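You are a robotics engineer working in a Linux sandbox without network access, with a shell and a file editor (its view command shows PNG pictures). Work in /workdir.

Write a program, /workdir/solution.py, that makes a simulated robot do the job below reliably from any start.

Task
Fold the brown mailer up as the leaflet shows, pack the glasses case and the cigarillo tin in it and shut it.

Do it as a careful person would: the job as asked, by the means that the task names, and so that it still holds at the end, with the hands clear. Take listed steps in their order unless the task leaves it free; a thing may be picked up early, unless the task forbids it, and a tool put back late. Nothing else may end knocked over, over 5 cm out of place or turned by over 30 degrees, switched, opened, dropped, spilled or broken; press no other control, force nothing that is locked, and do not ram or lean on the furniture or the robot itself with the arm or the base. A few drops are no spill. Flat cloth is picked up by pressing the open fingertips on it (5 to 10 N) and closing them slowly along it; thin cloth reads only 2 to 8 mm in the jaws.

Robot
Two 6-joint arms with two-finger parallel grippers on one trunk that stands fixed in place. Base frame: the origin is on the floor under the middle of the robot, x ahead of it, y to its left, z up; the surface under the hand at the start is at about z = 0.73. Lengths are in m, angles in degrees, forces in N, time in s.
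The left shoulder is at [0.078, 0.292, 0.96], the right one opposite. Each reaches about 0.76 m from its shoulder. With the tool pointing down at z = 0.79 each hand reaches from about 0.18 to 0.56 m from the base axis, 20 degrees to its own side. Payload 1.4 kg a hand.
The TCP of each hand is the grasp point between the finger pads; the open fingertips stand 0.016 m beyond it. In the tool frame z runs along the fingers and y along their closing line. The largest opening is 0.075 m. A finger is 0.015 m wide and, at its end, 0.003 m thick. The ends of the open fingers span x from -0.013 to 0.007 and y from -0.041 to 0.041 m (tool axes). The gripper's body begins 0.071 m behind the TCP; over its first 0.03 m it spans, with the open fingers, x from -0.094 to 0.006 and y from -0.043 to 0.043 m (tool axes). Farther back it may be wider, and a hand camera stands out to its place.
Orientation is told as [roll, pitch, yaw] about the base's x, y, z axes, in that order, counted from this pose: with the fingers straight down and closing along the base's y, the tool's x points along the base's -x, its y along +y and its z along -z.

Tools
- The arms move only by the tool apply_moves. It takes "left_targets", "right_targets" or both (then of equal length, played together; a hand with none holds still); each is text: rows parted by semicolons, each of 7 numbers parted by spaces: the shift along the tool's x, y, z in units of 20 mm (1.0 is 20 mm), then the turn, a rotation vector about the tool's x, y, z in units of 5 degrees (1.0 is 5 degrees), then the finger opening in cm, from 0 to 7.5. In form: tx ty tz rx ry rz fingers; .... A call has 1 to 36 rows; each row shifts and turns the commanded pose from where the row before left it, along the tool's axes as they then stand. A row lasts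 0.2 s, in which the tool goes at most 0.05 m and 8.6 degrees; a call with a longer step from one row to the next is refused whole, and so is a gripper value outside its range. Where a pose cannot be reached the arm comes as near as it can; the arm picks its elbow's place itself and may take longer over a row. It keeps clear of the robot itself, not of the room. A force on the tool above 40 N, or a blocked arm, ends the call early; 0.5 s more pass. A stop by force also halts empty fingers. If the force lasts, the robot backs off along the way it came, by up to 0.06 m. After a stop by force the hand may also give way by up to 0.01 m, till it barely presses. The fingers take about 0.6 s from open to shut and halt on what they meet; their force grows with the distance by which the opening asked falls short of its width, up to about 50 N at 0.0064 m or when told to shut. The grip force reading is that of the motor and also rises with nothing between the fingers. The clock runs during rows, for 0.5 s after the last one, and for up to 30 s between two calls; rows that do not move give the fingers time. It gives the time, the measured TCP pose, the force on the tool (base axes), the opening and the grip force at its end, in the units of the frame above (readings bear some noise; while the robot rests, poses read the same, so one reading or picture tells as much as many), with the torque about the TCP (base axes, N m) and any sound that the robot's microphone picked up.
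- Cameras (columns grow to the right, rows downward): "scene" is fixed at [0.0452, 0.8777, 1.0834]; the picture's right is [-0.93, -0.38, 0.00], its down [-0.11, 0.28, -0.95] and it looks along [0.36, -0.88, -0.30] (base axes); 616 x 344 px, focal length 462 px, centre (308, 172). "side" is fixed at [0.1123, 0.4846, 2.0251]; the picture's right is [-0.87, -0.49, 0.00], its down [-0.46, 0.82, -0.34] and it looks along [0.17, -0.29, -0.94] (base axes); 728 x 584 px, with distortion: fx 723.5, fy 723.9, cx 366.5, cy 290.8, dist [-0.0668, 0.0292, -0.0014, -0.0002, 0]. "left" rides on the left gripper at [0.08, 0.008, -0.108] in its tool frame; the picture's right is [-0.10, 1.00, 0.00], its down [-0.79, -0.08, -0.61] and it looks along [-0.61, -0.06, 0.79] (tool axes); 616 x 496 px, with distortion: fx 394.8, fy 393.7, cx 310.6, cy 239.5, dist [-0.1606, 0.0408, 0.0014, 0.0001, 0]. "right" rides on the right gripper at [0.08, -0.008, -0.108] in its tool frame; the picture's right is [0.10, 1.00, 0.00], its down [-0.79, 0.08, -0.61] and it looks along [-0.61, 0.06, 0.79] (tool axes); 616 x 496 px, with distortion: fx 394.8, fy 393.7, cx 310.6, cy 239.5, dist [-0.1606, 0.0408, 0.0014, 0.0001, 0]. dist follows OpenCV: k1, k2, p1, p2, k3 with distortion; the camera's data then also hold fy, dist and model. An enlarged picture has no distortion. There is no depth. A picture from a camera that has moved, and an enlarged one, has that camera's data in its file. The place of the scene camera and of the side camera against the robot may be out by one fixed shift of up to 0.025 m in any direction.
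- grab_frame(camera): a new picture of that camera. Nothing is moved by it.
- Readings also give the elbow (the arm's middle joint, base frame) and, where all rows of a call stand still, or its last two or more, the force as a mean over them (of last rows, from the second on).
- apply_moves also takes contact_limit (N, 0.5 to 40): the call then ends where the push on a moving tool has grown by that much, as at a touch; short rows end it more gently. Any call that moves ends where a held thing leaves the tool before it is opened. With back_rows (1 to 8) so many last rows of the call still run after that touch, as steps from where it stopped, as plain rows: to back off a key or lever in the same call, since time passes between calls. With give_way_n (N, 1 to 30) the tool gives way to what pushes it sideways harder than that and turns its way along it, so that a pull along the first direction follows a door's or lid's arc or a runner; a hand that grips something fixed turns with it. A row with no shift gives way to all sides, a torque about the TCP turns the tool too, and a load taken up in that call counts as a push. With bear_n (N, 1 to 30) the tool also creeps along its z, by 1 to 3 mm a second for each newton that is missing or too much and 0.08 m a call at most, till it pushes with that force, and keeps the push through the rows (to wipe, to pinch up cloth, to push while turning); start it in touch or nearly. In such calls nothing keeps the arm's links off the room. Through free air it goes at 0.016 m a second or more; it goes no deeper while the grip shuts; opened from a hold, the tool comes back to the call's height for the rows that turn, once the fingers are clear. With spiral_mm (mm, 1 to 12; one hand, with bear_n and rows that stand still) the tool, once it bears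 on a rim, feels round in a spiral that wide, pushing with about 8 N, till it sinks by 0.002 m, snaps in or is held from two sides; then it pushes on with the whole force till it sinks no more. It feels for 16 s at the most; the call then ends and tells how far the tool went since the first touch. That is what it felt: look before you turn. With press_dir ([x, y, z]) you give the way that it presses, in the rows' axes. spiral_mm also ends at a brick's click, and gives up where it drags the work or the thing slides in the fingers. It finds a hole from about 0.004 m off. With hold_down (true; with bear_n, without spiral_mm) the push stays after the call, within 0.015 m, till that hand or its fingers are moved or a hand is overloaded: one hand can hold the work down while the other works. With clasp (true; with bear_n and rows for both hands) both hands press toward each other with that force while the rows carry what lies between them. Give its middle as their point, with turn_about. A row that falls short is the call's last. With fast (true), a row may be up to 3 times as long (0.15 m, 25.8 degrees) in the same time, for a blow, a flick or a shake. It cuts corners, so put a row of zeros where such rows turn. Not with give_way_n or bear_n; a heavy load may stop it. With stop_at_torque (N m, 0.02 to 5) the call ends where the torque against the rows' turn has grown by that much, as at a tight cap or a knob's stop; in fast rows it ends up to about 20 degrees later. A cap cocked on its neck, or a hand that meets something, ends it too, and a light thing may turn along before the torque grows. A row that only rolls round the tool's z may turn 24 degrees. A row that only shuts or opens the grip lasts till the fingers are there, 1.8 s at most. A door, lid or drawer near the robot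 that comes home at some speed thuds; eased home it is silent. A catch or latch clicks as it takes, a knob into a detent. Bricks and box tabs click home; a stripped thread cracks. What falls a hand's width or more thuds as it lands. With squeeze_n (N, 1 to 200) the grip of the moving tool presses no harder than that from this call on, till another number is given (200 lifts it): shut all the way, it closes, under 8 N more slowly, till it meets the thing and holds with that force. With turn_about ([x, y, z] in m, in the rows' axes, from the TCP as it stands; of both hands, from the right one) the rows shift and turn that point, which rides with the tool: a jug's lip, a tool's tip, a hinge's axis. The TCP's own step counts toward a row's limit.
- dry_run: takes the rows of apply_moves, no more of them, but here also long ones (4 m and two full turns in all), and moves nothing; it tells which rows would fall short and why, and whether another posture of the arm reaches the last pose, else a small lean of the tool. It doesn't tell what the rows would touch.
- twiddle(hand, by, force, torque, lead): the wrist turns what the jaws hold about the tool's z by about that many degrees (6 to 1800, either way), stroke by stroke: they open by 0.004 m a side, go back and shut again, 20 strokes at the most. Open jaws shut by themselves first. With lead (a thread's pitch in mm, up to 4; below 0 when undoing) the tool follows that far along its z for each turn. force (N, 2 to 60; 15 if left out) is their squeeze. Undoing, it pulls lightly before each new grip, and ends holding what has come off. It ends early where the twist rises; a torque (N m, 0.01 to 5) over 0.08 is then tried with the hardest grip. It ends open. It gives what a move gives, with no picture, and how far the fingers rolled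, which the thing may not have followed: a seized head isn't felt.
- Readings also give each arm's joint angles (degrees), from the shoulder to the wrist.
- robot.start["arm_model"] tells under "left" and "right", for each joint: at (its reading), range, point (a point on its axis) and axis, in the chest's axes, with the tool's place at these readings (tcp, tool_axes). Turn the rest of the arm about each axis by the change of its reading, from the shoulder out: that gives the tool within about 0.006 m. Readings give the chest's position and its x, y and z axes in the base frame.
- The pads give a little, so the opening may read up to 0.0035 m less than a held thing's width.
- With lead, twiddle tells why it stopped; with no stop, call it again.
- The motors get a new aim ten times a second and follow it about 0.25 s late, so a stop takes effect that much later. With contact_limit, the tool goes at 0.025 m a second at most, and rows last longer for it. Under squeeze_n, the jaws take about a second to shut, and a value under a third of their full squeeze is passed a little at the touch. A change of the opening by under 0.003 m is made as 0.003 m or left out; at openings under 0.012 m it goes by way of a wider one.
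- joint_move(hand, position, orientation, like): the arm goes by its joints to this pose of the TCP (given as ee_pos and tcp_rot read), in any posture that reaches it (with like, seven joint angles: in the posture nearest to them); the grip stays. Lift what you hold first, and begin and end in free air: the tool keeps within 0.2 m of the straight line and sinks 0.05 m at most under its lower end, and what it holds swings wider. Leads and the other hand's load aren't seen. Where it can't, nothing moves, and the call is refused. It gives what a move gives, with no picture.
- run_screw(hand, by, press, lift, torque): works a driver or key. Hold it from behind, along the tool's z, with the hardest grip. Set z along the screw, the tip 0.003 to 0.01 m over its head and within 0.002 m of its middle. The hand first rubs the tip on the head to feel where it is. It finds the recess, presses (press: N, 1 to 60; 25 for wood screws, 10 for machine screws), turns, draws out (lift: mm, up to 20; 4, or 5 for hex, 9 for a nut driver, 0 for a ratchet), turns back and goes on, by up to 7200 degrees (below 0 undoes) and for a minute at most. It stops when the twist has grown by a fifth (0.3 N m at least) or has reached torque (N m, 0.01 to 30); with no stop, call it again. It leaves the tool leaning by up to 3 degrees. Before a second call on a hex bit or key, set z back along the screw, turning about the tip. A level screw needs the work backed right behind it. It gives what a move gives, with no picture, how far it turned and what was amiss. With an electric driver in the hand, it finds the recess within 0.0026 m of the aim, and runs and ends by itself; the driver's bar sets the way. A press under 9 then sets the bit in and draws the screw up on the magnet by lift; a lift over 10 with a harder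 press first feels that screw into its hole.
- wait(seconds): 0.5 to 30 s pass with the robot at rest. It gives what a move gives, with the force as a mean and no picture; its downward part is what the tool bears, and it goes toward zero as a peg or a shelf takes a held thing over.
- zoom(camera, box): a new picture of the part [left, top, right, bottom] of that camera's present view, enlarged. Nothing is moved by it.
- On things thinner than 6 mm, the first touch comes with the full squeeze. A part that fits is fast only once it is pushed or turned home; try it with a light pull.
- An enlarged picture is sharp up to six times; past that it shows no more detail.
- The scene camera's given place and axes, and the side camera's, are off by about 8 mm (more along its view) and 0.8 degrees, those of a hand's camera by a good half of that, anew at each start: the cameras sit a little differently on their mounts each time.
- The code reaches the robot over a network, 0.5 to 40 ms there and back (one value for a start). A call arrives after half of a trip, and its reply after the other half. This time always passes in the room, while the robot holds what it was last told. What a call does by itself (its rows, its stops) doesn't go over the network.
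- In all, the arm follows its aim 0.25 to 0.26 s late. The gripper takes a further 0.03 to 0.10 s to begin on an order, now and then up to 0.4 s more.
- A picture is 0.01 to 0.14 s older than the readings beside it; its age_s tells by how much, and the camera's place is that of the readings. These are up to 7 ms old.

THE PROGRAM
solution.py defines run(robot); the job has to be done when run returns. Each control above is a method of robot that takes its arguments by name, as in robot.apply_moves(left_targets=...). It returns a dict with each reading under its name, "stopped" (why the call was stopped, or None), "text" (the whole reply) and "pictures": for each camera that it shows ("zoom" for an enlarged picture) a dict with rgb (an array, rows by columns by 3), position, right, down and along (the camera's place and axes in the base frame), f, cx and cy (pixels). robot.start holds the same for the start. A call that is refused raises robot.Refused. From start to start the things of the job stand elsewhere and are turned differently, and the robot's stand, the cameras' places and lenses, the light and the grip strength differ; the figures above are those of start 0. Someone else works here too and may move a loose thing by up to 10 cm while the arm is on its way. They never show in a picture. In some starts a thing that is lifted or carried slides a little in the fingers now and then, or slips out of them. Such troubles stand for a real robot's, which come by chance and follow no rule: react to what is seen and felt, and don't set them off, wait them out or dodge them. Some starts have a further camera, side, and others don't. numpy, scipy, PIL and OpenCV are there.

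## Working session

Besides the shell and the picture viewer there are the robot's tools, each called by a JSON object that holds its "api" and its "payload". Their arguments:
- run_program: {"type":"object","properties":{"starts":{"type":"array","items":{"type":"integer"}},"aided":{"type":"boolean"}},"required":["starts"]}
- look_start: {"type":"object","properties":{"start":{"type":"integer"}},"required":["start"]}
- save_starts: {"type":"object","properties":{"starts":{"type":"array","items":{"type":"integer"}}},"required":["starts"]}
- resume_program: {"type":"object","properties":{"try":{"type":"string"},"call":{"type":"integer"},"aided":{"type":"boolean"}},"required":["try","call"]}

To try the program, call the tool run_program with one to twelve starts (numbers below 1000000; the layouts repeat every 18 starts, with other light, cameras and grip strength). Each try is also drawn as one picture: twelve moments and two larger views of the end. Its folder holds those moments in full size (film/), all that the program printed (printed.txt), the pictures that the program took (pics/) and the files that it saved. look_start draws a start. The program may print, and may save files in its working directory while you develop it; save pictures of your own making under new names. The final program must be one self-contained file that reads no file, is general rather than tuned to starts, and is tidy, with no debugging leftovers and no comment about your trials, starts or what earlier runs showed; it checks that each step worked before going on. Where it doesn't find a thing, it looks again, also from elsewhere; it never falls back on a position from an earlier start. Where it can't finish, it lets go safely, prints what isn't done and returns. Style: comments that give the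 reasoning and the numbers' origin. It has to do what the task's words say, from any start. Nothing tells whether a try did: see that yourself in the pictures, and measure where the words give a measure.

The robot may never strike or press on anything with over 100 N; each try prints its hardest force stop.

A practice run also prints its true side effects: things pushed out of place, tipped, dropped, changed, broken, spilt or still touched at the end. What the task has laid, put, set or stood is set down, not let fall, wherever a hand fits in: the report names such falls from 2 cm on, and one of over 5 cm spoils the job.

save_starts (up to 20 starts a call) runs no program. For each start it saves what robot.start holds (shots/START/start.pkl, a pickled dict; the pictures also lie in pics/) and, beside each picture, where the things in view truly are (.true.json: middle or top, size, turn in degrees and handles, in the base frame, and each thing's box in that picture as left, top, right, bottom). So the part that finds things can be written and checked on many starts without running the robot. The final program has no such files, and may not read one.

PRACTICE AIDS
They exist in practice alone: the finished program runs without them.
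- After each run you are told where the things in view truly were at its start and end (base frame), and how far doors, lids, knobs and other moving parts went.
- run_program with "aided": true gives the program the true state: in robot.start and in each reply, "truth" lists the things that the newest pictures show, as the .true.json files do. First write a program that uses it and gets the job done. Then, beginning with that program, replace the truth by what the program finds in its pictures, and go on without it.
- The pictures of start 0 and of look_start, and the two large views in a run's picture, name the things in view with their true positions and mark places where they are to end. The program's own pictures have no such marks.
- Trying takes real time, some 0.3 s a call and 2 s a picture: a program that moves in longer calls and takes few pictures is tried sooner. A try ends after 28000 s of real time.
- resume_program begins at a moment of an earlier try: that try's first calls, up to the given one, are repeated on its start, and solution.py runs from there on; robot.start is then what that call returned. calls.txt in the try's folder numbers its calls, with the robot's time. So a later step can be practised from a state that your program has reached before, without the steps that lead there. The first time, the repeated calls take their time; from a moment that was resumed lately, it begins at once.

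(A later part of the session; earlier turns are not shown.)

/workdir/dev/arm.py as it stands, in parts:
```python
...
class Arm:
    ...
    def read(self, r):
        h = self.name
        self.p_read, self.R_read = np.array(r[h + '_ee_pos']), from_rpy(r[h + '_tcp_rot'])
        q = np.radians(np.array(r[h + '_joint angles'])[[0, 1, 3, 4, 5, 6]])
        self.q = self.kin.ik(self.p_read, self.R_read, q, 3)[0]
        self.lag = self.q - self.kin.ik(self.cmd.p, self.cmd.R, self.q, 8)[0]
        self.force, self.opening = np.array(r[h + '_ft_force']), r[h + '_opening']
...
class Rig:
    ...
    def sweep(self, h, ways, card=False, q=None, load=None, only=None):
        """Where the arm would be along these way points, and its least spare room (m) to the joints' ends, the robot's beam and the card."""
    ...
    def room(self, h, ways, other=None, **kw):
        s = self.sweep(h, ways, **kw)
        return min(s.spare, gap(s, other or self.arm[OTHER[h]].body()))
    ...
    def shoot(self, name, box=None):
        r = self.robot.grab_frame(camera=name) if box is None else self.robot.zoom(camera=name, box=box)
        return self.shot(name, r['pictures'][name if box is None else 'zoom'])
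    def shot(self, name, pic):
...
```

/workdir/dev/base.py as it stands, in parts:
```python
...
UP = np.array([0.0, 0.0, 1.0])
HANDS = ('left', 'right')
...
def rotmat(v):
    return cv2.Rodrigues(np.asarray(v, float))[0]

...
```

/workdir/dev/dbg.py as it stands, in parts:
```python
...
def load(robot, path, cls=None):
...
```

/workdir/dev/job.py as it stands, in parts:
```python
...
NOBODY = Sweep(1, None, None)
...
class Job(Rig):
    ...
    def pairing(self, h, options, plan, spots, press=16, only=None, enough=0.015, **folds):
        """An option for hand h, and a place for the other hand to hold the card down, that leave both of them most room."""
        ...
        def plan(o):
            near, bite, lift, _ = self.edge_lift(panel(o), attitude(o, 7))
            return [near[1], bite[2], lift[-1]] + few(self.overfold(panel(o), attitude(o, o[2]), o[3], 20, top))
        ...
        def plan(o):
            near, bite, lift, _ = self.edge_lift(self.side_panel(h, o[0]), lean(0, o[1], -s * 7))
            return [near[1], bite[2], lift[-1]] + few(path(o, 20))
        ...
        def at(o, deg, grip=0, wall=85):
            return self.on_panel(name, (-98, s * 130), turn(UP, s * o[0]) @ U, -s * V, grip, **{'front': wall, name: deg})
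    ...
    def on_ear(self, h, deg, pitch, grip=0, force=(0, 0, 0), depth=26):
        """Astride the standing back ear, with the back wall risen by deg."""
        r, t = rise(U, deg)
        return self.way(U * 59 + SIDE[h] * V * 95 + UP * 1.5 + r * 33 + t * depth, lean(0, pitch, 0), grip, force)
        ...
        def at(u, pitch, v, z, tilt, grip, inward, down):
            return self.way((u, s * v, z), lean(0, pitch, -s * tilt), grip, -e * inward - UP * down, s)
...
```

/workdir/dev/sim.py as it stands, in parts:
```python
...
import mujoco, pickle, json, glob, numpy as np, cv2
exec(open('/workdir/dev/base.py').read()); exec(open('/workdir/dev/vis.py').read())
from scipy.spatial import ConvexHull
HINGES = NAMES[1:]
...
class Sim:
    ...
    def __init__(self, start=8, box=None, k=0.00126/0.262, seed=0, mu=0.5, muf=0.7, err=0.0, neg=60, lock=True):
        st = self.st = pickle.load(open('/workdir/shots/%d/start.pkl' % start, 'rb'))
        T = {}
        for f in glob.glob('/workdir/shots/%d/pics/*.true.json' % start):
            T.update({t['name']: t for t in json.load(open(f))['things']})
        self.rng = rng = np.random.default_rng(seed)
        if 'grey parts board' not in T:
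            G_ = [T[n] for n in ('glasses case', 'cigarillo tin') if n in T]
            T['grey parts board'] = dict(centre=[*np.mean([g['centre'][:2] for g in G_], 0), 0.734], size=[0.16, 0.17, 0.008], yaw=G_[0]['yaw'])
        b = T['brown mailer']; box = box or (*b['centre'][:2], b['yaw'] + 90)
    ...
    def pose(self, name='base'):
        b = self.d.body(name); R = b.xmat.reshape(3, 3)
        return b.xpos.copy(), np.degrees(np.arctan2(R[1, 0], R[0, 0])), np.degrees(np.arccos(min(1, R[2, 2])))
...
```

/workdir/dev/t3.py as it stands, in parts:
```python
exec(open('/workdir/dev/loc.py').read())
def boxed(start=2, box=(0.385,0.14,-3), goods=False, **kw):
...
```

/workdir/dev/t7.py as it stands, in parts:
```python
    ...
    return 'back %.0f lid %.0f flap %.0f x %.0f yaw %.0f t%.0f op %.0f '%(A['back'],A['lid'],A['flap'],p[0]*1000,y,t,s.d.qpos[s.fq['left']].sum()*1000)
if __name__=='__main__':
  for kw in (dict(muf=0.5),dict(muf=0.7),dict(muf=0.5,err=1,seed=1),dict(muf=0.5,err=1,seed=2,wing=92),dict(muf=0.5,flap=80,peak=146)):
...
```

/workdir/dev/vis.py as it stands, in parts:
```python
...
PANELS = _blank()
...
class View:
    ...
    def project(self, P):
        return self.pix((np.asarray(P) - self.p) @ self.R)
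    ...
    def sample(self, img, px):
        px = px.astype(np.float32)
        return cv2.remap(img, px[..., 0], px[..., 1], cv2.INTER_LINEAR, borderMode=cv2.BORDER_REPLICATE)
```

View /workdir/pics/a.png

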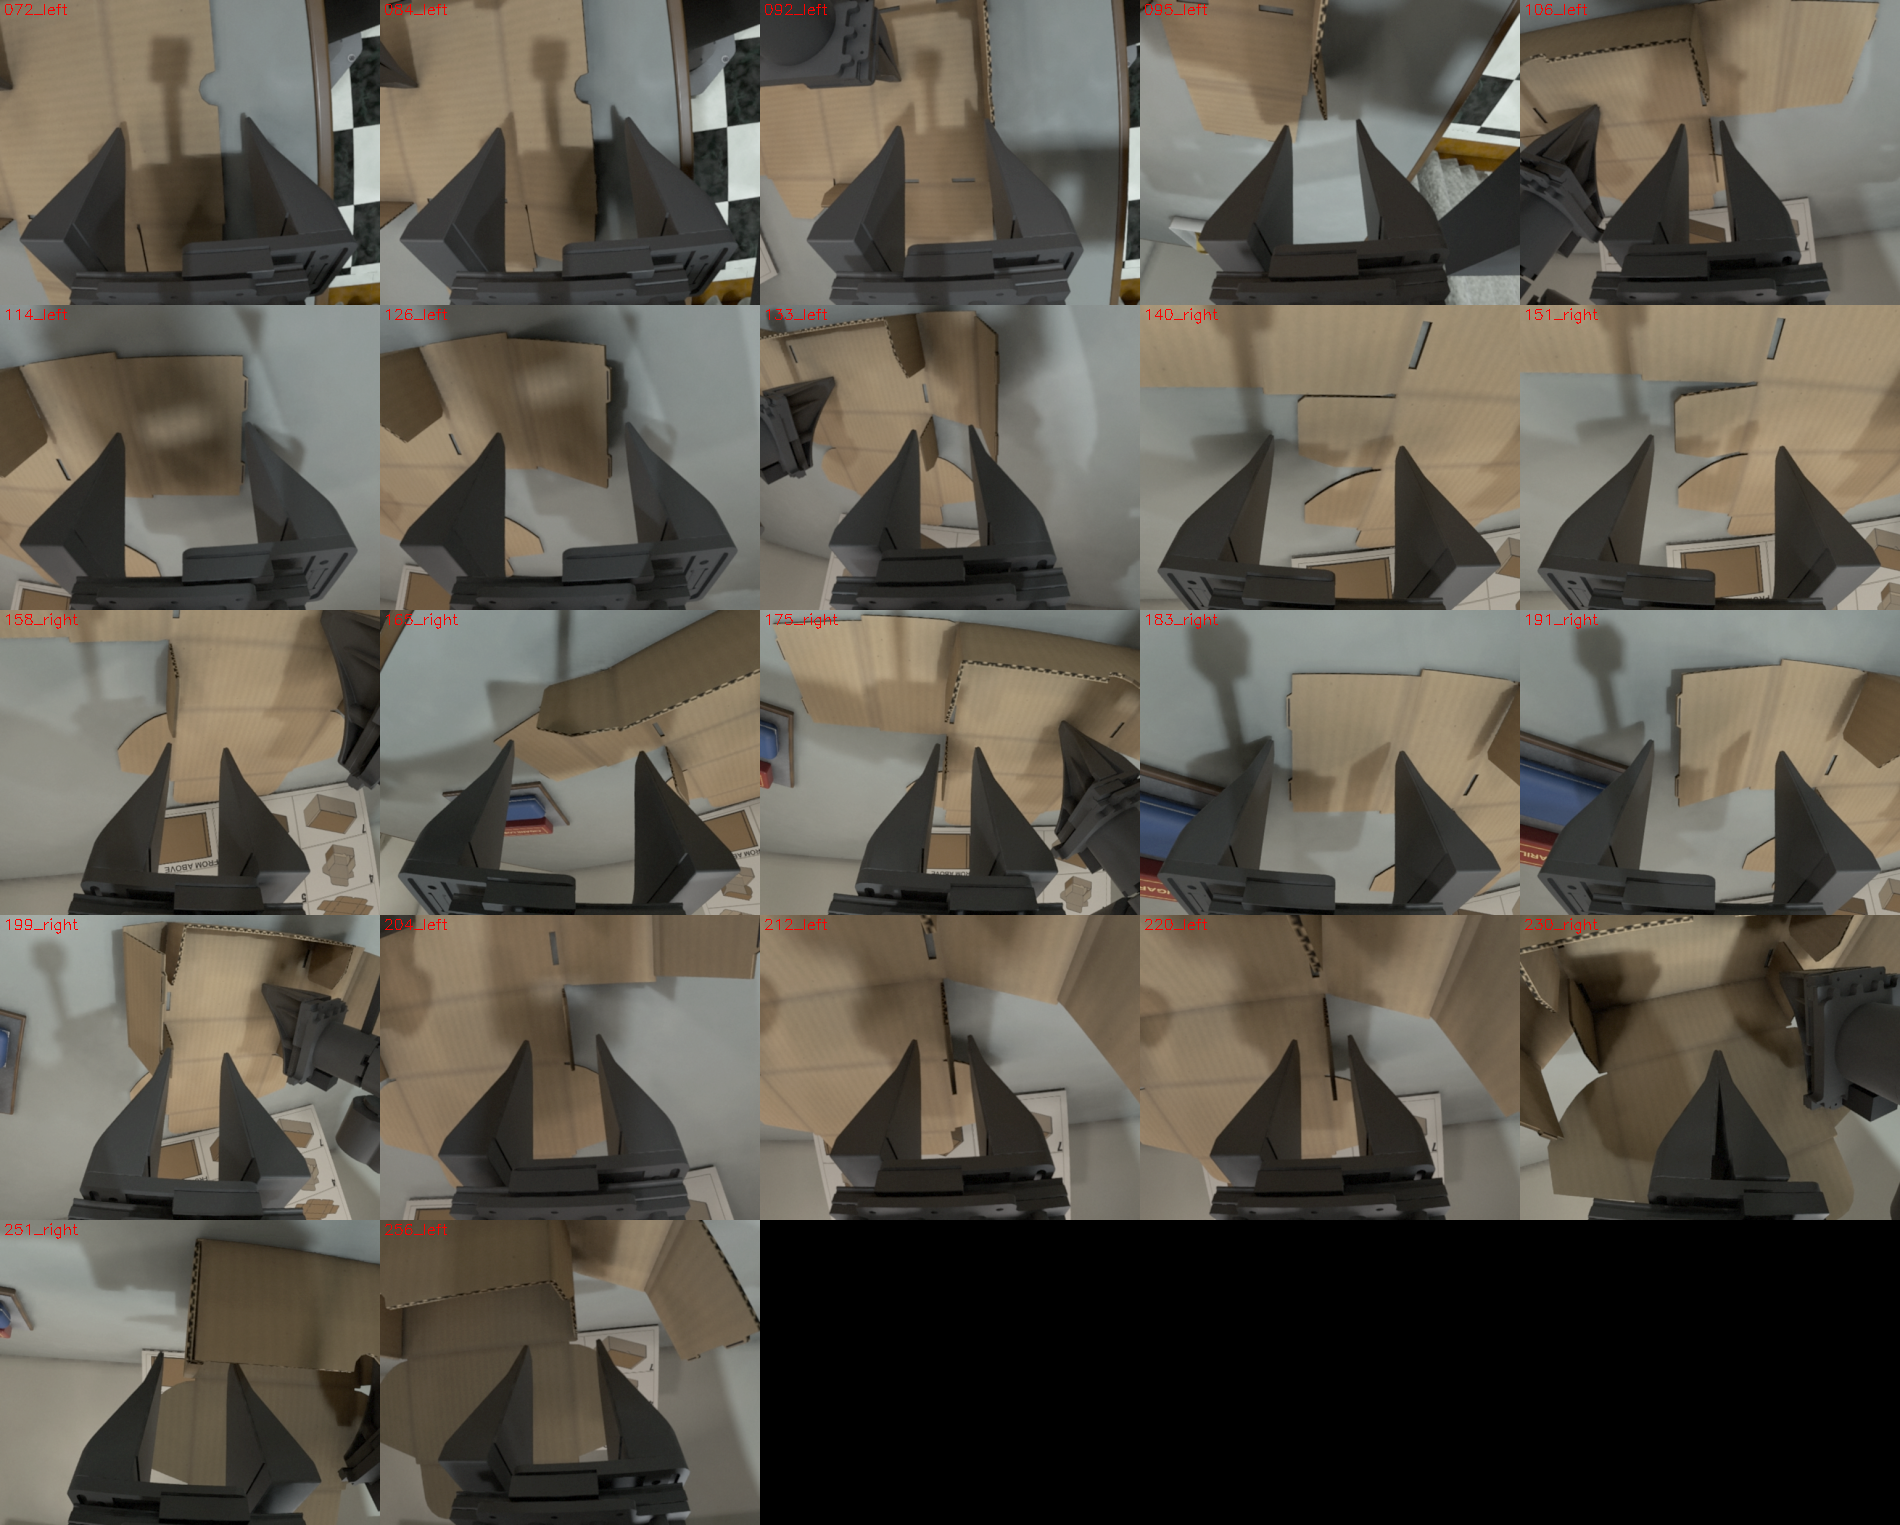

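```bash
cd /workdir/dev; cat > lay.py <<'E'
import pickle,sys
exec(open('/workdir/dev/base.py').read()); exec(open('/workdir/dev/vis.py').read())
ims=[]
for k in range(18):
    st=pickle.load(open('/workdir/shots/%d/start.pkl'%k,'rb')); v=View(st['pictures']['side'])
    S=300; xs=np.linspace(0.95,0.1,int(0.85*S)); ys=np.linspace(0.65,-0.55,int(1.2*S))
    P=np.stack([*np.meshgrid(xs,ys,indexing='ij'),np.full((len(xs),len(ys)),0.73)],-1)
    im=v.sample(v.rgb,v.project(P))[...,::-1]; im=(255*(im/255.)**0.7).astype(np.uint8).copy()
    R=rotmat(UP*np.radians(-3))[:2,:2]
    for n,p in PANELS.items():
        q=p['poly']@R.T+[0.385,0.14]; cv2.polylines(im,[np.c_[(0.65-q[:,1])*S,(0.95-q[:,0])*S].astype(np.int32)],True,(255,0,0),1)
    cv2.putText(im,str(k),(3,18),0,0.7,(0,0,255),2); ims.append(im)
cv2.imwrite('/workdir/pics/a.png',np.vstack([np.hstack((ims+[ims[0]*0]*2)[i:i+5]) for i in range(0,20,5)]))
E
python3 lay.py
```

```text
(no output)
```

View /workdir/pics/a.png

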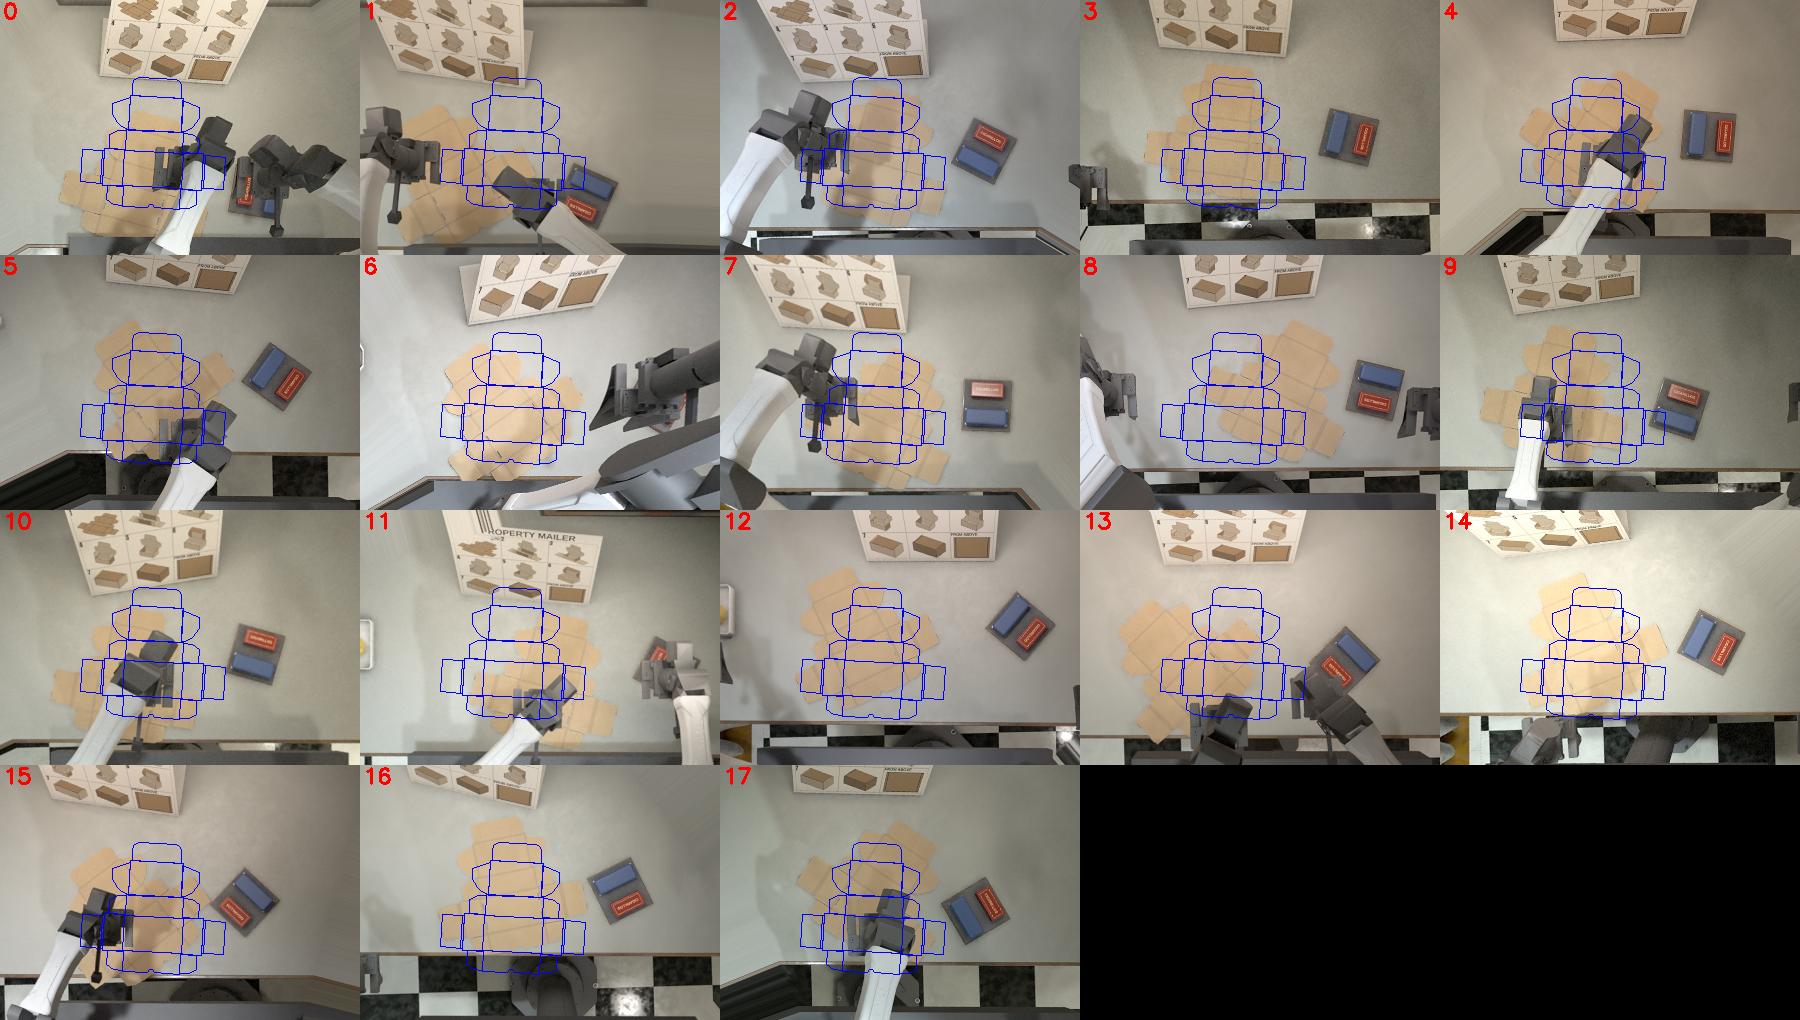

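```bash
cd /workdir; grep -v SAVED runs/030_start2/printed.txt | head -24 | cut -c1-150; grep -v SAVED runs/039_start2/printed.txt | cut -d'|' -f1,2 | cut -c1-140
```

```text
-- 0 back_ear left
 27.7 #15 pair 0.016 (88, 0, 10, 3) hold [ 34. -20.   4.] [20. -9. -3.] |  box [0.346, 0.14, 0.731] -16.0 t0 | [-175.  329.  232.] F[-1. -2. -0.] [  9
 44.1 #26 lifted | bearL=48 box [0.346, 0.14, 0.731] -16.0 t0 | [87. 93. 45.] F[2. 4. 1.] [ 27. -20.   5.] F[-2. -3. 22.]
 45.7 #28 let go | bearL=20 box [0.346, 0.14, 0.731] -16.0 t0 | [ 89. 122.  38.] F[-3. -1.  0.] [ 25. -20.   5.] F[-0. -3. 22.]
 55.5 #31 over | bearL=153 box [0.346, 0.14, 0.731] -16.0 t0 | [85. 40. 24.] F[-0.  1.  1.] [ 26. -21.   5.] F[-1. -3. 21.]
 57.9 #34 rest | bearL=87 box [0.346, 0.14, 0.731] -16.0 t0 | [90. 84. 84.] F[ 1. -0. -2.] [ 26. -20.   5.] F[-2. -4. 21.]
-- 1 drag left
 63.0 #37 best 0.064 0 | bearL=86 box [0.346, 0.14, 0.731] -16.0 t0 | [87. 84. 85.] F[ 1. -2. -1.] [  65. -384.  222.] F[-1. -0. -1.]
 74.4 #49 free | bearL=87 box [0.38, 0.141, 0.732] -4.0 t0 | [99. 92. 76.] F[-0. -1. -1.] [ -54. -395.  224.] F[-0. -1. -1.]
-- 2 front_wall left
 74.4 #50 pair 0.016 (30, 24, 7, 5) hold [ 32. -15.   4.] [20. -9. -3.] | bearL=87 box [0.38, 0.141, 0.732] -4.0 t0 | [99. 92. 76.] F[-0. -1. -1.] [ -
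 92.1 #62 lifted | front=41 bearL=86 box [0.38, 0.141, 0.731] -4.0 t0 | [-72.  25.  53.] F[-8.  1. -1.] [ 26. -16.   3.] F[ 3. -2. 21.]
 93.9 #64 let go | front=16 bearL=86 box [0.38, 0.141, 0.731] -4.0 t0 | [-105.   26.   45.] F[ 2. -1. -1.] [ 28. -15.   4.] F[ 1. -1. 21.]
105.9 #67 over | front=145 fearL=-23 bearL=86 fearR=-23 box [0.38, 0.141, 0.731] -4.0 t0 | [12. 19. 40.] F[-5.  3. 10.] [ 28. -15.   4.] F[ 1. -2. 21.
108.5 #70 rest | front=82 fearL=-8 fearR=-8 bearL=86 box [0.38, 0.141, 0.731] -4.0 t0 | [-38.  22. 104.] F[ 0.  0. -2.] [ 28. -15.   4.] F[-1. -3. 20.
-- 3 front_ear left
108.5 #71 best 0.018 (15, 0) | front=82 fearL=-8 fearR=-8 bearL=86 box [0.38, 0.141, 0.731] -4.0 t0 | [-38.  22. 104.] F[ 0.  0. -2.] [ 28. -15.   4.]
111.5 #74 astride | fearL=-8 front=82 fearR=-8 bearL=86 box [0.38, 0.141, 0.731] -4.0 t0 | [-71. 132.  37.] F[0. 2. 1.] [ 28. -15.   4.] F[ 0. -2. 22.
121.4 #77 over | fearL=148 front=82 fearR=-8 bearL=86 box [0.38, 0.142, 0.731] -4.0 t0 | [-45.  59.  41.] F[ 3. -0. -4.] [ 28. -15.   4.] F[-2. -2. 21
126.3 #81 rest | fearL=82 front=82 fearR=-8 bearL=86 box [0.38, 0.142, 0.731] -4.0 t0 | [-20.  94.  97.] F[ 0.  0. -1.] [ 28. -16.   4.] F[-0. -2. 22.
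-- 4 back_ear right
126.3 #82 pair 0.016 (88, 12, 10, 3) hold [34. 20.  4.] [-20.  -9.   3.] | fearL=82 front=82 fearR=-8 bearL=86 box [0.38, 0.142, 0.731] -4.0 t0 | [-20
145.2 #94 lifted | bearL=86 front=82 fearL=82 fearR=-8 box [0.38, 0.142, 0.731] -4.0 t0 | [32. 18.  3.] F[-1.  2. 19.] [ 92. -68.  49.] F[-4. -3.  1.]
146.8 #96 let go | bearL=86 front=82 fearL=82 fearR=-8 box [0.38, 0.142, 0.731] -4.0 t0 | [32. 19.  4.] F[-1.  0. 19.] [  88. -125.   30.] F[ 4.  3. -
-- 2 front_wall left
 74.4 #50 pair 0.016 (30, 24, 7, 5) hold [ 32. -15.   4.] [20. -9. -3.] | bearL=87 box 380 141 -4 t0 
 92.9 #63 lifted | front=42 box 380 141 -4 t0 
 94.7 #65 let go | front=16 box 380 141 -4 t0 
106.7 #68 over | front=149 fearL=-35 fearR=-37 box 380 142 -4 t0 
109.7 #71 rest | front=84 fearL=-16 fearR=-16 box 380 142 -4 t0 
-- 3 front_ear left
109.7 #72 best 0.019 (15, np.float64(-15.5)) |  box 380 142 -4 t0 
113.0 #75 astride |  box 380 142 -4 t0 
117.0 #77 gripped | front=91 box 380 142 -4 t0 
124.5 #79 over | fearL=153 box 380 142 -4 t0 
129.6 #83 rest | fearL=85 front=85 box 380 142 -4 t0 
-- 4 side_up left
129.6 #84 pair 0.016 (-5, 0, 15) hold [ 14. -30.   4.] [20. -9. -3.] |  box 380 142 -4 t0 
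148.0 #98 lifted | innerL=20 topL=51 box 380 142 -4 t0 
150.1 #100 let go | innerL=4 topL=21 box 380 142 -4 t0 
160.4 #103 over | innerL=17 topL=77 outerL=49 box 380 142 -4 t0 
163.5 #106 rest | innerL=7 topL=41 outerL=24 box 380 142 -4 t0 
-- 5 back_ear right
163.5 #107 pair 0.016 (88, 12, 10, 3) hold [34. 20.  4.] [-20.  -9.   3.] |  box 380 142 -4 t0 
180.7 #120 lifted | bearR=42 box 380 142 -4 t0 
182.2 #122 let go | bearR=16 box 380 142 -4 t0 
192.1 #125 over | bearR=157 box 380 142 -4 t0 
194.4 #128 rest | bearR=90 box 380 142 -4 t0 
-- 6 front_ear right
194.4 #129 pair 0.016 (15, np.float64(45.7)) hold [34. 20.  4.] [-20.  -9.   3.] |  box 380 142 -4 t0 
203.1 #135 astride |  box 380 142 -4 t0 
210.0 #137 gripped | fearR=45 front=86 box 380 142 -4 t0 
215.8 #139 over | fearR=152 front=88 box 380 142 -4 t0 
220.8 #143 rest | fearR=85 front=85 box 380 142 -4 t0 
-- 7 side_up right
220.8 #144 pair 0.016 (-5, 0, 15) hold [14. 30.  4.] [-20.  -9.   3.] |  box 380 142 -4 t0 
237.5 #156 lifted | innerR=19 topR=45 box 380 142 -4 t0 
239.6 #158 let go | innerR=4 topR=17 box 380 142 -4 t0 
252.2 #161 over | innerR=22 topR=94 outerR=90 fearR=90 box 380 142 -4 t0 
256.0 #164 rest | innerR=9 topR=50 fearR=85 outerR=49 box 380 142 -4 t0 
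-- 8 back_wall left
256.0 #165 pair 0.016 -12 hold [ -6. -11.   5.] [ 22. -23.  -9.] |  box 380 142 -4 t0 
265.7 #170 astride | outerR=46 box 380 142 -4 t0 
271.6 #173 up | bearL=90 back=60 box 379 143 -3 t0 
274.1 #176 rest | bearL=87 back=21 box 379 143 -3 t0 
274.1 #177 best 0.026 -12 |  box 379 143 -3 t0 
275.9 #178 astride | lid=-2 box 379 143 -3 t0 
281.8 #181 up | bearL=89 back=80 box 379 143 -3 t0 
284.1 #184 rest | bearL=87 back=30 box 379 143 -3 t0 
284.1 #185 best 0.029 -12 |  box 379 143 -3 t0 
285.9 #186 astride |  box 379 143 -3 t0 
291.8 #189 up | bearL=90 back=91 box 379 143 -3 t0 
295.6 #193 held | back=88 box 379 143 -3 t0 
-- 9 roll right
295.6 #194 best 0.040 (15, 40) |  box 379 143 -3 t0 
303.0 #196 swung | topR=60 outerR=90 fearR=90 box 379 143 -3 t0 
304.8 #198 down | bearL=90 topR=91 innerR=21 box 378 145 -3 t0 
306.5 #200 down | innerR=58 topR=94 box 378 146 -3 t0 
308.2 #202 down | innerR=73 topR=90 box 378 146 -3 t0 
311.0 #205 pinched 0.0086 | innerR=108 bearL=89 topR=72 box 382 145 -1 t0 
312.5 #207 pressed 0.0125 CLICK | innerR=93 topR=86 box 382 145 -1 t0 
314.3 #209 pinched  | topR=88 box 382 145 -1 t0 
317.7 #213 free | innerR=91 box 382 145 -1 t0 
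-- 10 let_go left
321.0 #217 free | bearL=87 front=88 box 382 145 -1 t0 
```

```bash
cd /workdir/dev
cat > feas.py <<'E'
exec(open('/workdir/dev/loc.py').read())
class Done(Exception): pass
class Dry(Loc):
    def look(self,*a,**k): pass
    def note(self,t): pass
    def park(self,h): pass
    def pair(self,h,options,plan,spots,**kw):
        self.res=self.pairing(h,options,plan,spots,**kw); raise Done
    def best(self,h,options,plan,other=None,least=0,**kw):
        f=[]
        for o in options:
            f.append(self.room(h,plan(o),self.other,**kw))
            if f[-1]>0.015: break
        self.res=(max(f),options[int(np.argmax(f))],None); raise Done
L_,R_=HANDS
S0=dict(bearL=87); S1=dict(S0,front=86,fearL=-16,fearR=-16); S2=dict(S1,fearL=85); S3=dict(S2,outerL=24,topL=41,innerL=7); S4=dict(S3,bearR=88); S5=dict(S4,fearR=85); S6=dict(S5,outerR=47,topR=50,innerR=9)
S7=dict(S6,back=89); S8=dict(S7,outerR=90,topR=90,innerR=90,front=89); S9=dict(S8,outerL=90,topL=90,innerL=90)
CASES=dict(beL=({},'back_ear',L_),beR0=({},'back_ear',R_),fw=(S0,'front_wall',L_),fwR=(S0,'front_wall',R_),feL=(S1,'front_ear',L_),suL=(S2,'side_up',L_,44,100),beR=(S3,'back_ear',R_),feR=(S4,'front_ear',R_),suR=(S5,'side_up',R_,90,112),bw=(S6,'back_wall',L_),
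  roR=(S7,'roll',R_),roL=(S8,'roll',L_),flap=(S9,'flap',R_),flapL=(S9,'flap',L_),wR=(dict(S9,flap=57),'wing',R_),wL=(dict(S9,flap=57,wingR=98),'wing',L_),shut=(dict(S9,flap=57,wingR=98,wingL=98),'shut',L_))
j=Dry(Sim(2)); W=j.world; home={h:(j.arm[h].aim,j.arm[h].q_aim) for h in HANDS}
def margin(case,pose):
    S,f,*a=CASES[case]
    W.x[W.at['box']]=[pose[0],pose[1],np.radians(pose[2])]; W.x[W.at['fold']]=np.radians([S.get(n,0) for n in HINGES])
    for h in HANDS: j.arm[h].aim,j.arm[h].q_aim=home[h]
    j.other=NOBODY; j.packed=0.039*(f in('flap','wing','shut'))
    if case=='roR':
        w=j.on_ear(L_,91,45,0,-10*UP); j.other=j.sweep(L_,[w]); j.arm[L_].aim=w
        if j.other.spare<0: return j.other.spare,'holder'
    try: getattr(j,f)(*a)
    except Done: return j.res[:2]
if __name__=='__main__':
    for case in sys.argv[1].split(','):
        print(case)
        for hd in eval(sys.argv[2]):
            for bx in eval(sys.argv[3]):
                print('  hd %3d x %.2f |'%(hd,bx),' | '.join('%3.0f %-16s'%(max(-99,m*1000),str(None if o is None else np.round(o).astype(int).tolist() if o!='holder' else o).replace(' ','')) for m,o in [margin(case,(bx,by,hd)) for by in eval(sys.argv[4])]),flush=True)
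E
(time python3 feas.py beL,fw,feL,suL '(-20,0,20)' '(0.33,0.36,0.39,0.42)' '(0.08,0.14,0.2,0.26)' > /tmp/f1.txt) 2>&1 | grep real &
(time python3 feas.py beR,feR,suR,bw '(-20,0,20)' '(0.33,0.36,0.39,0.42)' '(0.08,0.14,0.2,0.26)' > /tmp/f2.txt) 2>&1 | grep real; wait; cat /tmp/f1.txt /tmp/f2.txt
```

```text
real	0m35.878s
real	0m37.894s
beL
  hd -20 x 0.33 |  16 [88,0,10,3]      |  16 [88,0,10,3]      |  16 [88,0,10,3]      |  16 [88,0,10,3]     
  hd -20 x 0.36 |  16 [88,0,10,3]      |  16 [88,0,10,3]      |  16 [88,0,10,3]      |  16 [88,0,10,3]     
  hd -20 x 0.39 |  16 [88,0,10,3]      |  16 [88,0,10,3]      |  16 [88,0,10,3]      |  16 [88,0,10,3]     
  hd -20 x 0.42 |  16 [88,12,10,3]     |  16 [88,12,10,3]     |  16 [88,12,10,3]     |  16 [88,12,10,3]    
  hd   0 x 0.33 |  16 [88,0,10,3]      |  16 [88,0,10,3]      |  16 [88,0,10,3]      |  16 [88,0,10,3]     
  hd   0 x 0.36 |  16 [88,0,10,3]      |  16 [88,0,10,3]      |  16 [88,0,10,3]      |  16 [88,0,10,3]     
  hd   0 x 0.39 |  16 [88,0,10,3]      |  16 [88,0,10,3]      |  16 [88,0,10,3]      |  16 [88,0,10,3]     
  hd   0 x 0.42 |  16 [88,0,10,3]      |  16 [88,0,10,3]      |  16 [88,0,10,3]      |  16 [88,0,10,3]     
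  hd  20 x 0.33 |  16 [88,0,10,3]      |  16 [88,0,10,3]      |  16 [88,0,10,3]      |  16 [88,0,10,3]     
  hd  20 x 0.36 |  16 [88,0,10,3]      |  16 [88,0,10,3]      |  16 [88,0,10,3]      |  16 [88,0,10,3]     
  hd  20 x 0.39 |  16 [88,0,10,3]      |  16 [88,0,10,3]      |  16 [88,0,10,3]      |  16 [88,0,10,3]     
  hd  20 x 0.42 |  16 [88,0,10,3]      |  16 [88,0,10,3]      |  16 [88,0,10,3]      |  16 [88,0,10,3]     
fw
  hd -20 x 0.33 |  16 [45,24,7,5]      |  16 [45,24,7,5]      |  16 [45,24,7,5]      |  16 [45,24,7,5]     
  hd -20 x 0.36 |  16 [45,24,7,5]      |  16 [45,24,7,5]      |  16 [45,24,7,5]      |  16 [45,24,7,5]     
  hd -20 x 0.39 |  16 [45,24,7,5]      |  16 [45,24,7,5]      |  16 [45,24,7,5]      |  16 [45,24,7,5]     
  hd -20 x 0.42 |  16 [45,24,7,5]      |  16 [45,24,7,5]      |  16 [45,24,7,5]      |  16 [45,24,7,5]     
  hd   0 x 0.33 |   3 [45,24,7,8]      |   7 [45,24,7,8]      |   8 [45,24,7,8]      |   8 [45,24,7,8]     
  hd   0 x 0.36 |   9 [45,24,7,8]      |  16 [45,24,7,8]      |  16 [45,24,7,8]      |  16 [45,24,7,5]     
  hd   0 x 0.39 |  14 [45,24,7,8]      |  16 [45,24,7,8]      |  16 [45,24,7,5]      |  16 [45,24,7,5]     
  hd   0 x 0.42 |  16 [45,24,7,8]      |  16 [30,24,7,5]      |  16 [45,24,7,5]      | -99 None            
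  hd  20 x 0.33 | -99 None             | -99 None             | -99 None             | -99 None            
  hd  20 x 0.36 | -99 None             | -99 None             |  -3 [30,24,7,8]      | -99 None            
  hd  20 x 0.39 | -99 None             | -99 None             | -99 None             | -99 None            
  hd  20 x 0.42 | -99 None             | -99 None             | -99 None             | -99 None            
feL
  hd -20 x 0.33 |  16 [15,-16]         |  16 [15,-16]         |  16 [0,-16]          |  16 [0,-16]         
  hd -20 x 0.36 |  16 [0,-16]          |  16 [0,-16]          |  16 [0,-16]          |  16 [0,-16]         
  hd -20 x 0.39 |  16 [0,-16]          |  16 [0,-16]          |  16 [0,-16]          |  16 [0,-16]         
  hd -20 x 0.42 |  16 [0,-16]          |  16 [0,-16]          |  16 [0,-16]          |  16 [0,-16]         
  hd   0 x 0.33 |  16 [0,4]            |  16 [0,-16]          |  16 [0,-16]          |  16 [0,-16]         
  hd   0 x 0.36 |  16 [0,4]            |  16 [0,-16]          |  16 [0,-16]          |  16 [0,-16]         
  hd   0 x 0.39 |  16 [0,4]            |  16 [0,-16]          |  16 [0,-16]          |  16 [0,-16]         
  hd   0 x 0.42 |  16 [0,4]            |  16 [0,-16]          |  16 [0,-16]          |  16 [0,-16]         
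  hd  20 x 0.33 |  -1 [-15,56]         |  -1 [0,34]           |  -1 [0,46]           |   1 [-15,46]        
  hd  20 x 0.36 |  16 [0,34]           |  16 [0,19]           |  16 [0,4]            |  16 [0,4]           
  hd  20 x 0.39 |  16 [0,34]           |  16 [0,19]           |  16 [0,4]            |  16 [0,-16]         
  hd  20 x 0.42 |  16 [0,19]           |  16 [0,19]           |  16 [0,4]            |  16 [0,-16]         
suL
  hd -20 x 0.33 |  16 [-5,0,15]        |  16 [-5,0,15]        |  16 [-5,0,15]        |  16 [-5,0,15]       
  hd -20 x 0.36 |  16 [-5,0,15]        |  16 [-5,0,15]        |  16 [-5,0,15]        |  16 [-5,0,15]       
  hd -20 x 0.39 |  16 [-5,0,15]        |  16 [-5,0,15]        |  16 [-5,0,15]        |  16 [-5,0,15]       
  hd -20 x 0.42 |  16 [-5,0,15]        |  16 [-5,0,15]        |  16 [-5,0,15]        |  16 [-5,12,15]      
  hd   0 x 0.33 |  16 [-5,0,15]        |  16 [-5,0,15]        |  16 [-5,0,15]        |  16 [-5,0,15]       
  hd   0 x 0.36 |  16 [-5,0,15]        |  16 [-5,0,15]        |  16 [-5,0,15]        |  16 [-5,0,15]       
  hd   0 x 0.39 |  16 [-5,0,15]        |  16 [-5,0,15]        |  16 [-5,0,15]        |  16 [-5,0,15]       
  hd   0 x 0.42 |  16 [-5,0,15]        |  16 [-5,0,15]        |  16 [-5,0,15]        |  16 [-5,0,15]       
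  hd  20 x 0.33 | -99 None             | -99 None             | -99 None             | -99 None            
  hd  20 x 0.36 |   6 [-5,0,15]        |   6 [-5,0,15]        |   6 [-5,0,15]        |   6 [-5,0,15]       
  hd  20 x 0.39 |  16 [-5,0,15]        |  16 [-5,0,15]        |  16 [-5,0,15]        |  16 [-5,0,15]       
  hd  20 x 0.42 |  16 [-5,0,15]        |  16 [-5,0,15]        |  16 [-5,0,15]        |  16 [-5,0,15]       
beR
  hd -20 x 0.33 |  16 [88,0,10,3]      |  16 [88,0,10,3]      |  16 [88,0,10,3]      |  16 [88,12,25,3]    
  hd -20 x 0.36 |  16 [88,0,10,3]      |  16 [88,0,10,3]      |  16 [88,0,25,3]      |  16 [88,24,25,3]    
  hd -20 x 0.39 |  16 [88,0,10,3]      |  16 [88,0,10,3]      |  16 [88,12,25,3]     |  16 [88,36,25,3]    
  hd -20 x 0.42 |  16 [88,0,10,3]      |  16 [88,0,25,3]      |  16 [88,24,25,3]     | -99 None            
  hd   0 x 0.33 |  16 [88,0,10,3]      |  16 [88,0,25,3]      |  16 [88,12,25,3]     |  16 [88,36,25,3]    
  hd   0 x 0.36 |  16 [88,0,10,3]      |  16 [88,12,10,3]     |  16 [88,24,10,3]     |  16 [88,36,25,3]    
  hd   0 x 0.39 |  16 [88,12,10,3]     |  16 [88,12,25,3]     |  16 [88,24,25,3]     |   4 [88,36,25,3]    
  hd   0 x 0.42 |  16 [88,12,25,3]     |  16 [88,24,10,3]     |  16 [88,36,25,3]     | -99 None            
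  hd  20 x 0.33 |  16 [88,12,10,3]     |  16 [88,12,25,3]     |  16 [88,24,25,3]     |  16 [88,36,25,3]    
  hd  20 x 0.36 |  16 [88,12,10,3]     |  16 [88,24,10,3]     |  16 [88,36,10,3]     | -99 None            
  hd  20 x 0.39 |  16 [88,24,10,3]     |  16 [88,24,25,3]     |  16 [88,36,25,3]     | -99 None            
  hd  20 x 0.42 |  16 [88,24,10,3]     |  16 [88,36,10,3]     | -99 None             | -99 None            
feR
  hd -20 x 0.33 | -38 [-15,46]         | -99 None             | -99 None             | -99 None            
  hd -20 x 0.36 |  -2 [15,56]          |  -7 [0,56]           | -99 None             | -99 None            
  hd -20 x 0.39 |  14 [15,56]          |   4 [15,56]          | -99 None             | -99 None            
  hd -20 x 0.42 |  16 [15,56]          |  11 [15,56]          |   3 [15,56]          | -99 None            
  hd   0 x 0.33 |   6 [0,34]           |  -2 [15,34]          | -14 [0,46]           | -99 None            
  hd   0 x 0.36 |  16 [15,34]          |  16 [15,46]          |  16 [15,46]          |  12 [15,46]         
  hd   0 x 0.39 |  16 [15,34]          |  16 [15,34]          |  16 [15,46]          | -99 None            
  hd   0 x 0.42 |  16 [15,34]          |  16 [15,34]          |  16 [15,46]          | -99 None            
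  hd  20 x 0.33 |  15 [0,4]            |  16 [15,19]          |  16 [15,19]          |  16 [15,34]         
  hd  20 x 0.36 |  16 [0,4]            |  16 [15,19]          |  16 [15,19]          |  16 [15,19]         
  hd  20 x 0.39 |  16 [0,4]            |  16 [0,4]            |  16 [15,19]          |  16 [30,34]         
  hd  20 x 0.42 |  16 [0,4]            |  16 [15,4]           |  16 [15,19]          |  16 [30,46]         
suR
  hd -20 x 0.33 | -99 None             | -99 None             | -99 None             | -99 None            
  hd -20 x 0.36 |   6 [-5,0,15]        |   6 [-5,0,15]        |   6 [-5,0,15]        |  -5 [-5,0,30]       
  hd -20 x 0.39 |  16 [-5,0,15]        |  16 [-5,0,15]        |  16 [-5,0,15]        |  16 [-5,0,30]       
  hd -20 x 0.42 |  16 [-5,0,15]        |  16 [-5,0,15]        |  16 [-5,0,30]        |  16 [-5,0,30]       
  hd   0 x 0.33 |  16 [-5,0,15]        |  16 [-5,0,15]        |  16 [-5,0,15]        |  16 [-5,0,30]       
  hd   0 x 0.36 |  16 [-5,0,15]        |  16 [-5,0,15]        |  16 [-5,0,30]        |  16 [-5,0,30]       
  hd   0 x 0.39 |  16 [-5,0,15]        |  16 [-5,0,15]        |  16 [-5,0,30]        |  16 [-5,12,30]      
  hd   0 x 0.42 |  16 [-5,0,15]        |  16 [-5,0,30]        |  16 [-5,0,30]        |  16 [-5,24,30]      
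  hd  20 x 0.33 |  11 [-5,0,15]        |  13 [-5,0,15]        |  16 [-5,0,30]        |  16 [-5,12,30]      
  hd  20 x 0.36 |  16 [-5,0,15]        |  16 [-5,0,15]        |  16 [-5,12,15]       |  16 [-5,24,30]      
  hd  20 x 0.39 |  16 [-5,0,15]        |  16 [-5,0,30]        |  16 [-5,12,30]       |  16 [-5,24,30]      
  hd  20 x 0.42 |  16 [-5,0,30]        |  16 [-5,12,15]       |  16 [-5,24,15]       |  16 [-5,24,30]      
bw
  hd -20 x 0.33 | -99 None             |   5 -12              |   7 -20              |   6 -20             
  hd -20 x 0.36 |   7 20               |  11 -12              |  16 -12              |  14 -12             
  hd -20 x 0.39 |  16 4                |  16 -4               |  16 -4               | -99 None            
  hd -20 x 0.42 |  16 12               |  16 4                |  16 4                | -99 None            
  hd   0 x 0.33 |  -2 -20              |   6 4                |  15 -12              |  16 -20             
  hd   0 x 0.36 |  15 12               |  16 -12              |  16 -12              |  16 -12             
  hd   0 x 0.39 |  16 -4               |  16 -12              |  16 -12              |  16 -12             
  hd   0 x 0.42 |  16 -4               |  16 -4               |  16 -4               | -99 None            
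  hd  20 x 0.33 |  -3 20               |   9 20               |  14 20               |  14 20              
  hd  20 x 0.36 |  16 -20              |  16 -20              |  16 -20              |  16 -12             
  hd  20 x 0.39 |  16 -20              |  16 -20              |  15 -20              |  16 -12             
  hd  20 x 0.42 |  16 -12              |  16 -12              |  16 -12              | -99 None            
```

```bash
cd /workdir/dev; (time python3 feas.py roR,roL,shut '(-10,0,10)' '(0.36,0.38,0.40,0.43)' '(0.06,0.14,0.2,0.26)' > /tmp/f1.txt) 2>&1 | grep real &
(time python3 feas.py flap,wR,wL '(-10,0,10)' '(0.36,0.38,0.40,0.43)' '(0.06,0.14,0.2,0.26)' > /tmp/f2.txt) 2>&1 | grep real; wait; cat /tmp/f1.txt /tmp/f2.txt | sed 's/   */ /g'
```

```text
real	0m10.656s
real	0m13.199s
roR
 hd -10 x 0.36 | 5 [5,32] | 9 [15,40] | 10 [20,46] | 12 [20,46] 
 hd -10 x 0.38 | 15 [5,32] | 19 [15,40] | 19 [15,40] | 19 [15,40] 
 hd -10 x 0.40 | 19 [15,40] | 19 [15,40] | 19 [15,40] | 19 [15,40] 
 hd -10 x 0.43 | 19 [15,40] | 19 [15,40] | 19 [15,40] | -99 [15,40] 
 hd 0 x 0.36 | 19 [15,40] | 19 [15,40] | 19 [15,40] | 19 [15,40] 
 hd 0 x 0.38 | 19 [15,40] | 19 [15,40] | 19 [15,40] | 19 [15,40] 
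 hd 0 x 0.40 | 19 [15,40] | 19 [15,40] | 19 [15,40] | 19 [15,40] 
 hd 0 x 0.43 | 19 [15,40] | 19 [15,40] | 19 [15,40] | 19 [15,40] 
 hd 10 x 0.36 | 19 [15,40] | 19 [15,40] | -1 holder | -1 holder 
 hd 10 x 0.38 | 19 [15,40] | 19 [15,40] | 19 [15,40] | 19 [15,40] 
 hd 10 x 0.40 | 19 [15,40] | 19 [15,40] | 19 [15,40] | 19 [15,40] 
 hd 10 x 0.43 | 19 [15,40] | 19 [15,40] | 19 [15,40] | 19 [15,40] 
roL
 hd -10 x 0.36 | 16 [15,40] | 16 [15,40] | 16 [15,40] | 8 [5,32] 
 hd -10 x 0.38 | 16 [15,40] | 16 [15,40] | 16 [15,40] | -99 None 
 hd -10 x 0.40 | 16 [15,40] | 16 [15,40] | 16 [15,40] | -99 None 
 hd -10 x 0.43 | 16 [15,40] | 16 [15,40] | 16 [15,40] | -99 None 
 hd 0 x 0.36 | 15 [15,40] | 15 [15,40] | 14 [20,46] | 14 [20,46] 
 hd 0 x 0.38 | 16 [15,40] | 16 [15,40] | 16 [15,40] | -99 None 
 hd 0 x 0.40 | 16 [15,40] | 16 [15,40] | 16 [15,40] | -99 None 
 hd 0 x 0.43 | 16 [15,40] | 16 [15,40] | 16 [15,40] | -99 None 
 hd 10 x 0.36 | 3 [5,32] | 3 [15,40] | 1 [20,46] | 1 [20,46] 
 hd 10 x 0.38 | 15 [5,32] | 15 [15,40] | 16 [15,40] | -99 None 
 hd 10 x 0.40 | 11 [15,40] | 16 [15,40] | 16 [15,40] | -99 None 
 hd 10 x 0.43 | 16 [15,40] | 16 [15,40] | 16 [15,40] | -99 None 
shut
 hd -10 x 0.36 | 18 [20,0] | 21 [20,0] | 17 [10,0] | 19 [0,0] 
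 hd -10 x 0.38 | 24 [10,8] | 15 [20,0] | 33 [0,8] | 36 [0,8] 
 hd -10 x 0.40 | 17 [10,8] | 22 [0,8] | 29 [0,8] | 33 [0,8] 
 hd -10 x 0.43 | 18 [20,8] | 19 [10,8] | 22 [0,8] | 27 [0,8] 
 hd 0 x 0.36 | 28 [20,0] | 19 [10,0] | 20 [10,0] | 18 [0,0] 
 hd 0 x 0.38 | 21 [20,0] | 24 [20,0] | 16 [10,0] | 15 [10,0] 
 hd 0 x 0.40 | 19 [10,8] | 18 [20,0] | 16 [20,0] | 32 [0,8] 
 hd 0 x 0.43 | 28 [20,8] | 22 [10,8] | 19 [0,8] | 25 [0,8] 
 hd 10 x 0.36 | 37 [20,0] | 22 [10,0] | 24 [10,0] | 17 [0,0] 
 hd 10 x 0.38 | 31 [20,0] | 17 [10,0] | 19 [10,0] | 19 [10,0] 
 hd 10 x 0.40 | 23 [20,0] | 27 [20,0] | 25 [20,0] | 19 [20,0] 
 hd 10 x 0.43 | 36 [20,8] | 16 [20,0] | 15 [20,0] | 22 [0,8] 
flap
 hd -10 x 0.36 | -99 None | 6 [66,84] | 5 [90,104] | 16 [90,104] 
 hd -10 x 0.38 | -99 None | 5 [78,84] | 10 [90,104] | 16 [90,104] 
 hd -10 x 0.40 | -99 None | 5 [90,94] | 15 [90,104] | 16 [90,104] 
 hd -10 x 0.43 | 5 [90,84] | 11 [90,104] | 16 [90,104] | 16 [90,104] 
 hd 0 x 0.36 | -99 None | 4 [90,94] | 14 [90,104] | 16 [90,104] 
 hd 0 x 0.38 | -99 None | 7 [90,104] | 16 [90,104] | 16 [90,104] 
 hd 0 x 0.40 | -99 None | 13 [90,104] | 16 [90,104] | 16 [90,104] 
 hd 0 x 0.43 | -99 None | 16 [90,104] | 16 [90,104] | 16 [90,104] 
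 hd 10 x 0.36 | 7 [90,84] | -99 None | 16 [90,104] | 16 [90,104] 
 hd 10 x 0.38 | 7 [90,104] | -99 None | 16 [90,104] | 16 [90,104] 
 hd 10 x 0.40 | 9 [90,104] | -99 None | 16 [90,104] | 16 [90,104] 
 hd 10 x 0.43 | -99 None | -99 None | 16 [90,104] | 16 [90,104] 
wR
 hd -10 x 0.36 | -99 None | 15 [-90,75] | 15 [-90,75] | 15 [-90,75] 
 hd -10 x 0.38 | -99 None | 15 [-90,75] | 15 [-90,75] | 15 [-90,75] 
 hd -10 x 0.40 | 15 [-90,75] | 15 [-90,75] | 15 [-90,75] | 15 [-90,75] 
 hd -10 x 0.43 | 15 [-90,75] | 15 [-90,75] | 15 [-90,75] | 15 [-90,75] 
 hd 0 x 0.36 | 15 [-90,75] | 15 [-90,75] | 15 [-90,75] | 15 [-90,75] 
 hd 0 x 0.38 | 15 [-90,75] | 15 [-90,75] | 15 [-90,75] | 15 [-90,75] 
 hd 0 x 0.40 | -99 None | 15 [-90,75] | 15 [-90,75] | 15 [-90,75] 
 hd 0 x 0.43 | -99 None | 15 [-90,75] | 15 [-90,75] | 15 [-90,75] 
 hd 10 x 0.36 | 16 [90,45] | 15 [-90,75] | 15 [-90,75] | 15 [-90,75] 
 hd 10 x 0.38 | 16 [90,45] | 15 [-90,75] | 15 [-90,75] | 15 [-90,75] 
 hd 10 x 0.40 | 15 [-90,75] | -99 None | 15 [-90,75] | 15 [-90,75] 
 hd 10 x 0.43 | -99 None | -99 None | -99 None | -99 None 
wL
 hd -10 x 0.36 | 16 [90,45] | 16 [90,32] | -3 [90,32] | -99 None 
 hd -10 x 0.38 | 15 [90,45] | 4 [90,32] | -99 None | -99 None 
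 hd -10 x 0.40 | 10 [90,32] | -99 None | -99 None | -99 None 
 hd -10 x 0.43 | -99 None | -99 None | -99 None | -99 None 
 hd 0 x 0.36 | 16 [90,45] | 16 [90,45] | 16 [90,38] | 1 [90,32] 
 hd 0 x 0.38 | 16 [90,45] | 16 [90,45] | 16 [90,32] | -99 None 
 hd 0 x 0.40 | 16 [90,45] | 15 [90,45] | 5 [90,32] | -99 None 
 hd 0 x 0.43 | 16 [90,45] | 9 [90,32] | -99 None | -99 None 
 hd 10 x 0.36 | 16 [90,45] | 16 [90,45] | 16 [90,45] | 16 [90,38] 
 hd 10 x 0.38 | 16 [90,45] | 16 [90,45] | 16 [90,45] | 16 [90,32] 
 hd 10 x 0.40 | -99 None | 16 [90,45] | 16 [90,45] | 12 [90,32] 
 hd 10 x 0.43 | -99 None | 16 [90,45] | 16 [90,38] | -99 None 
```

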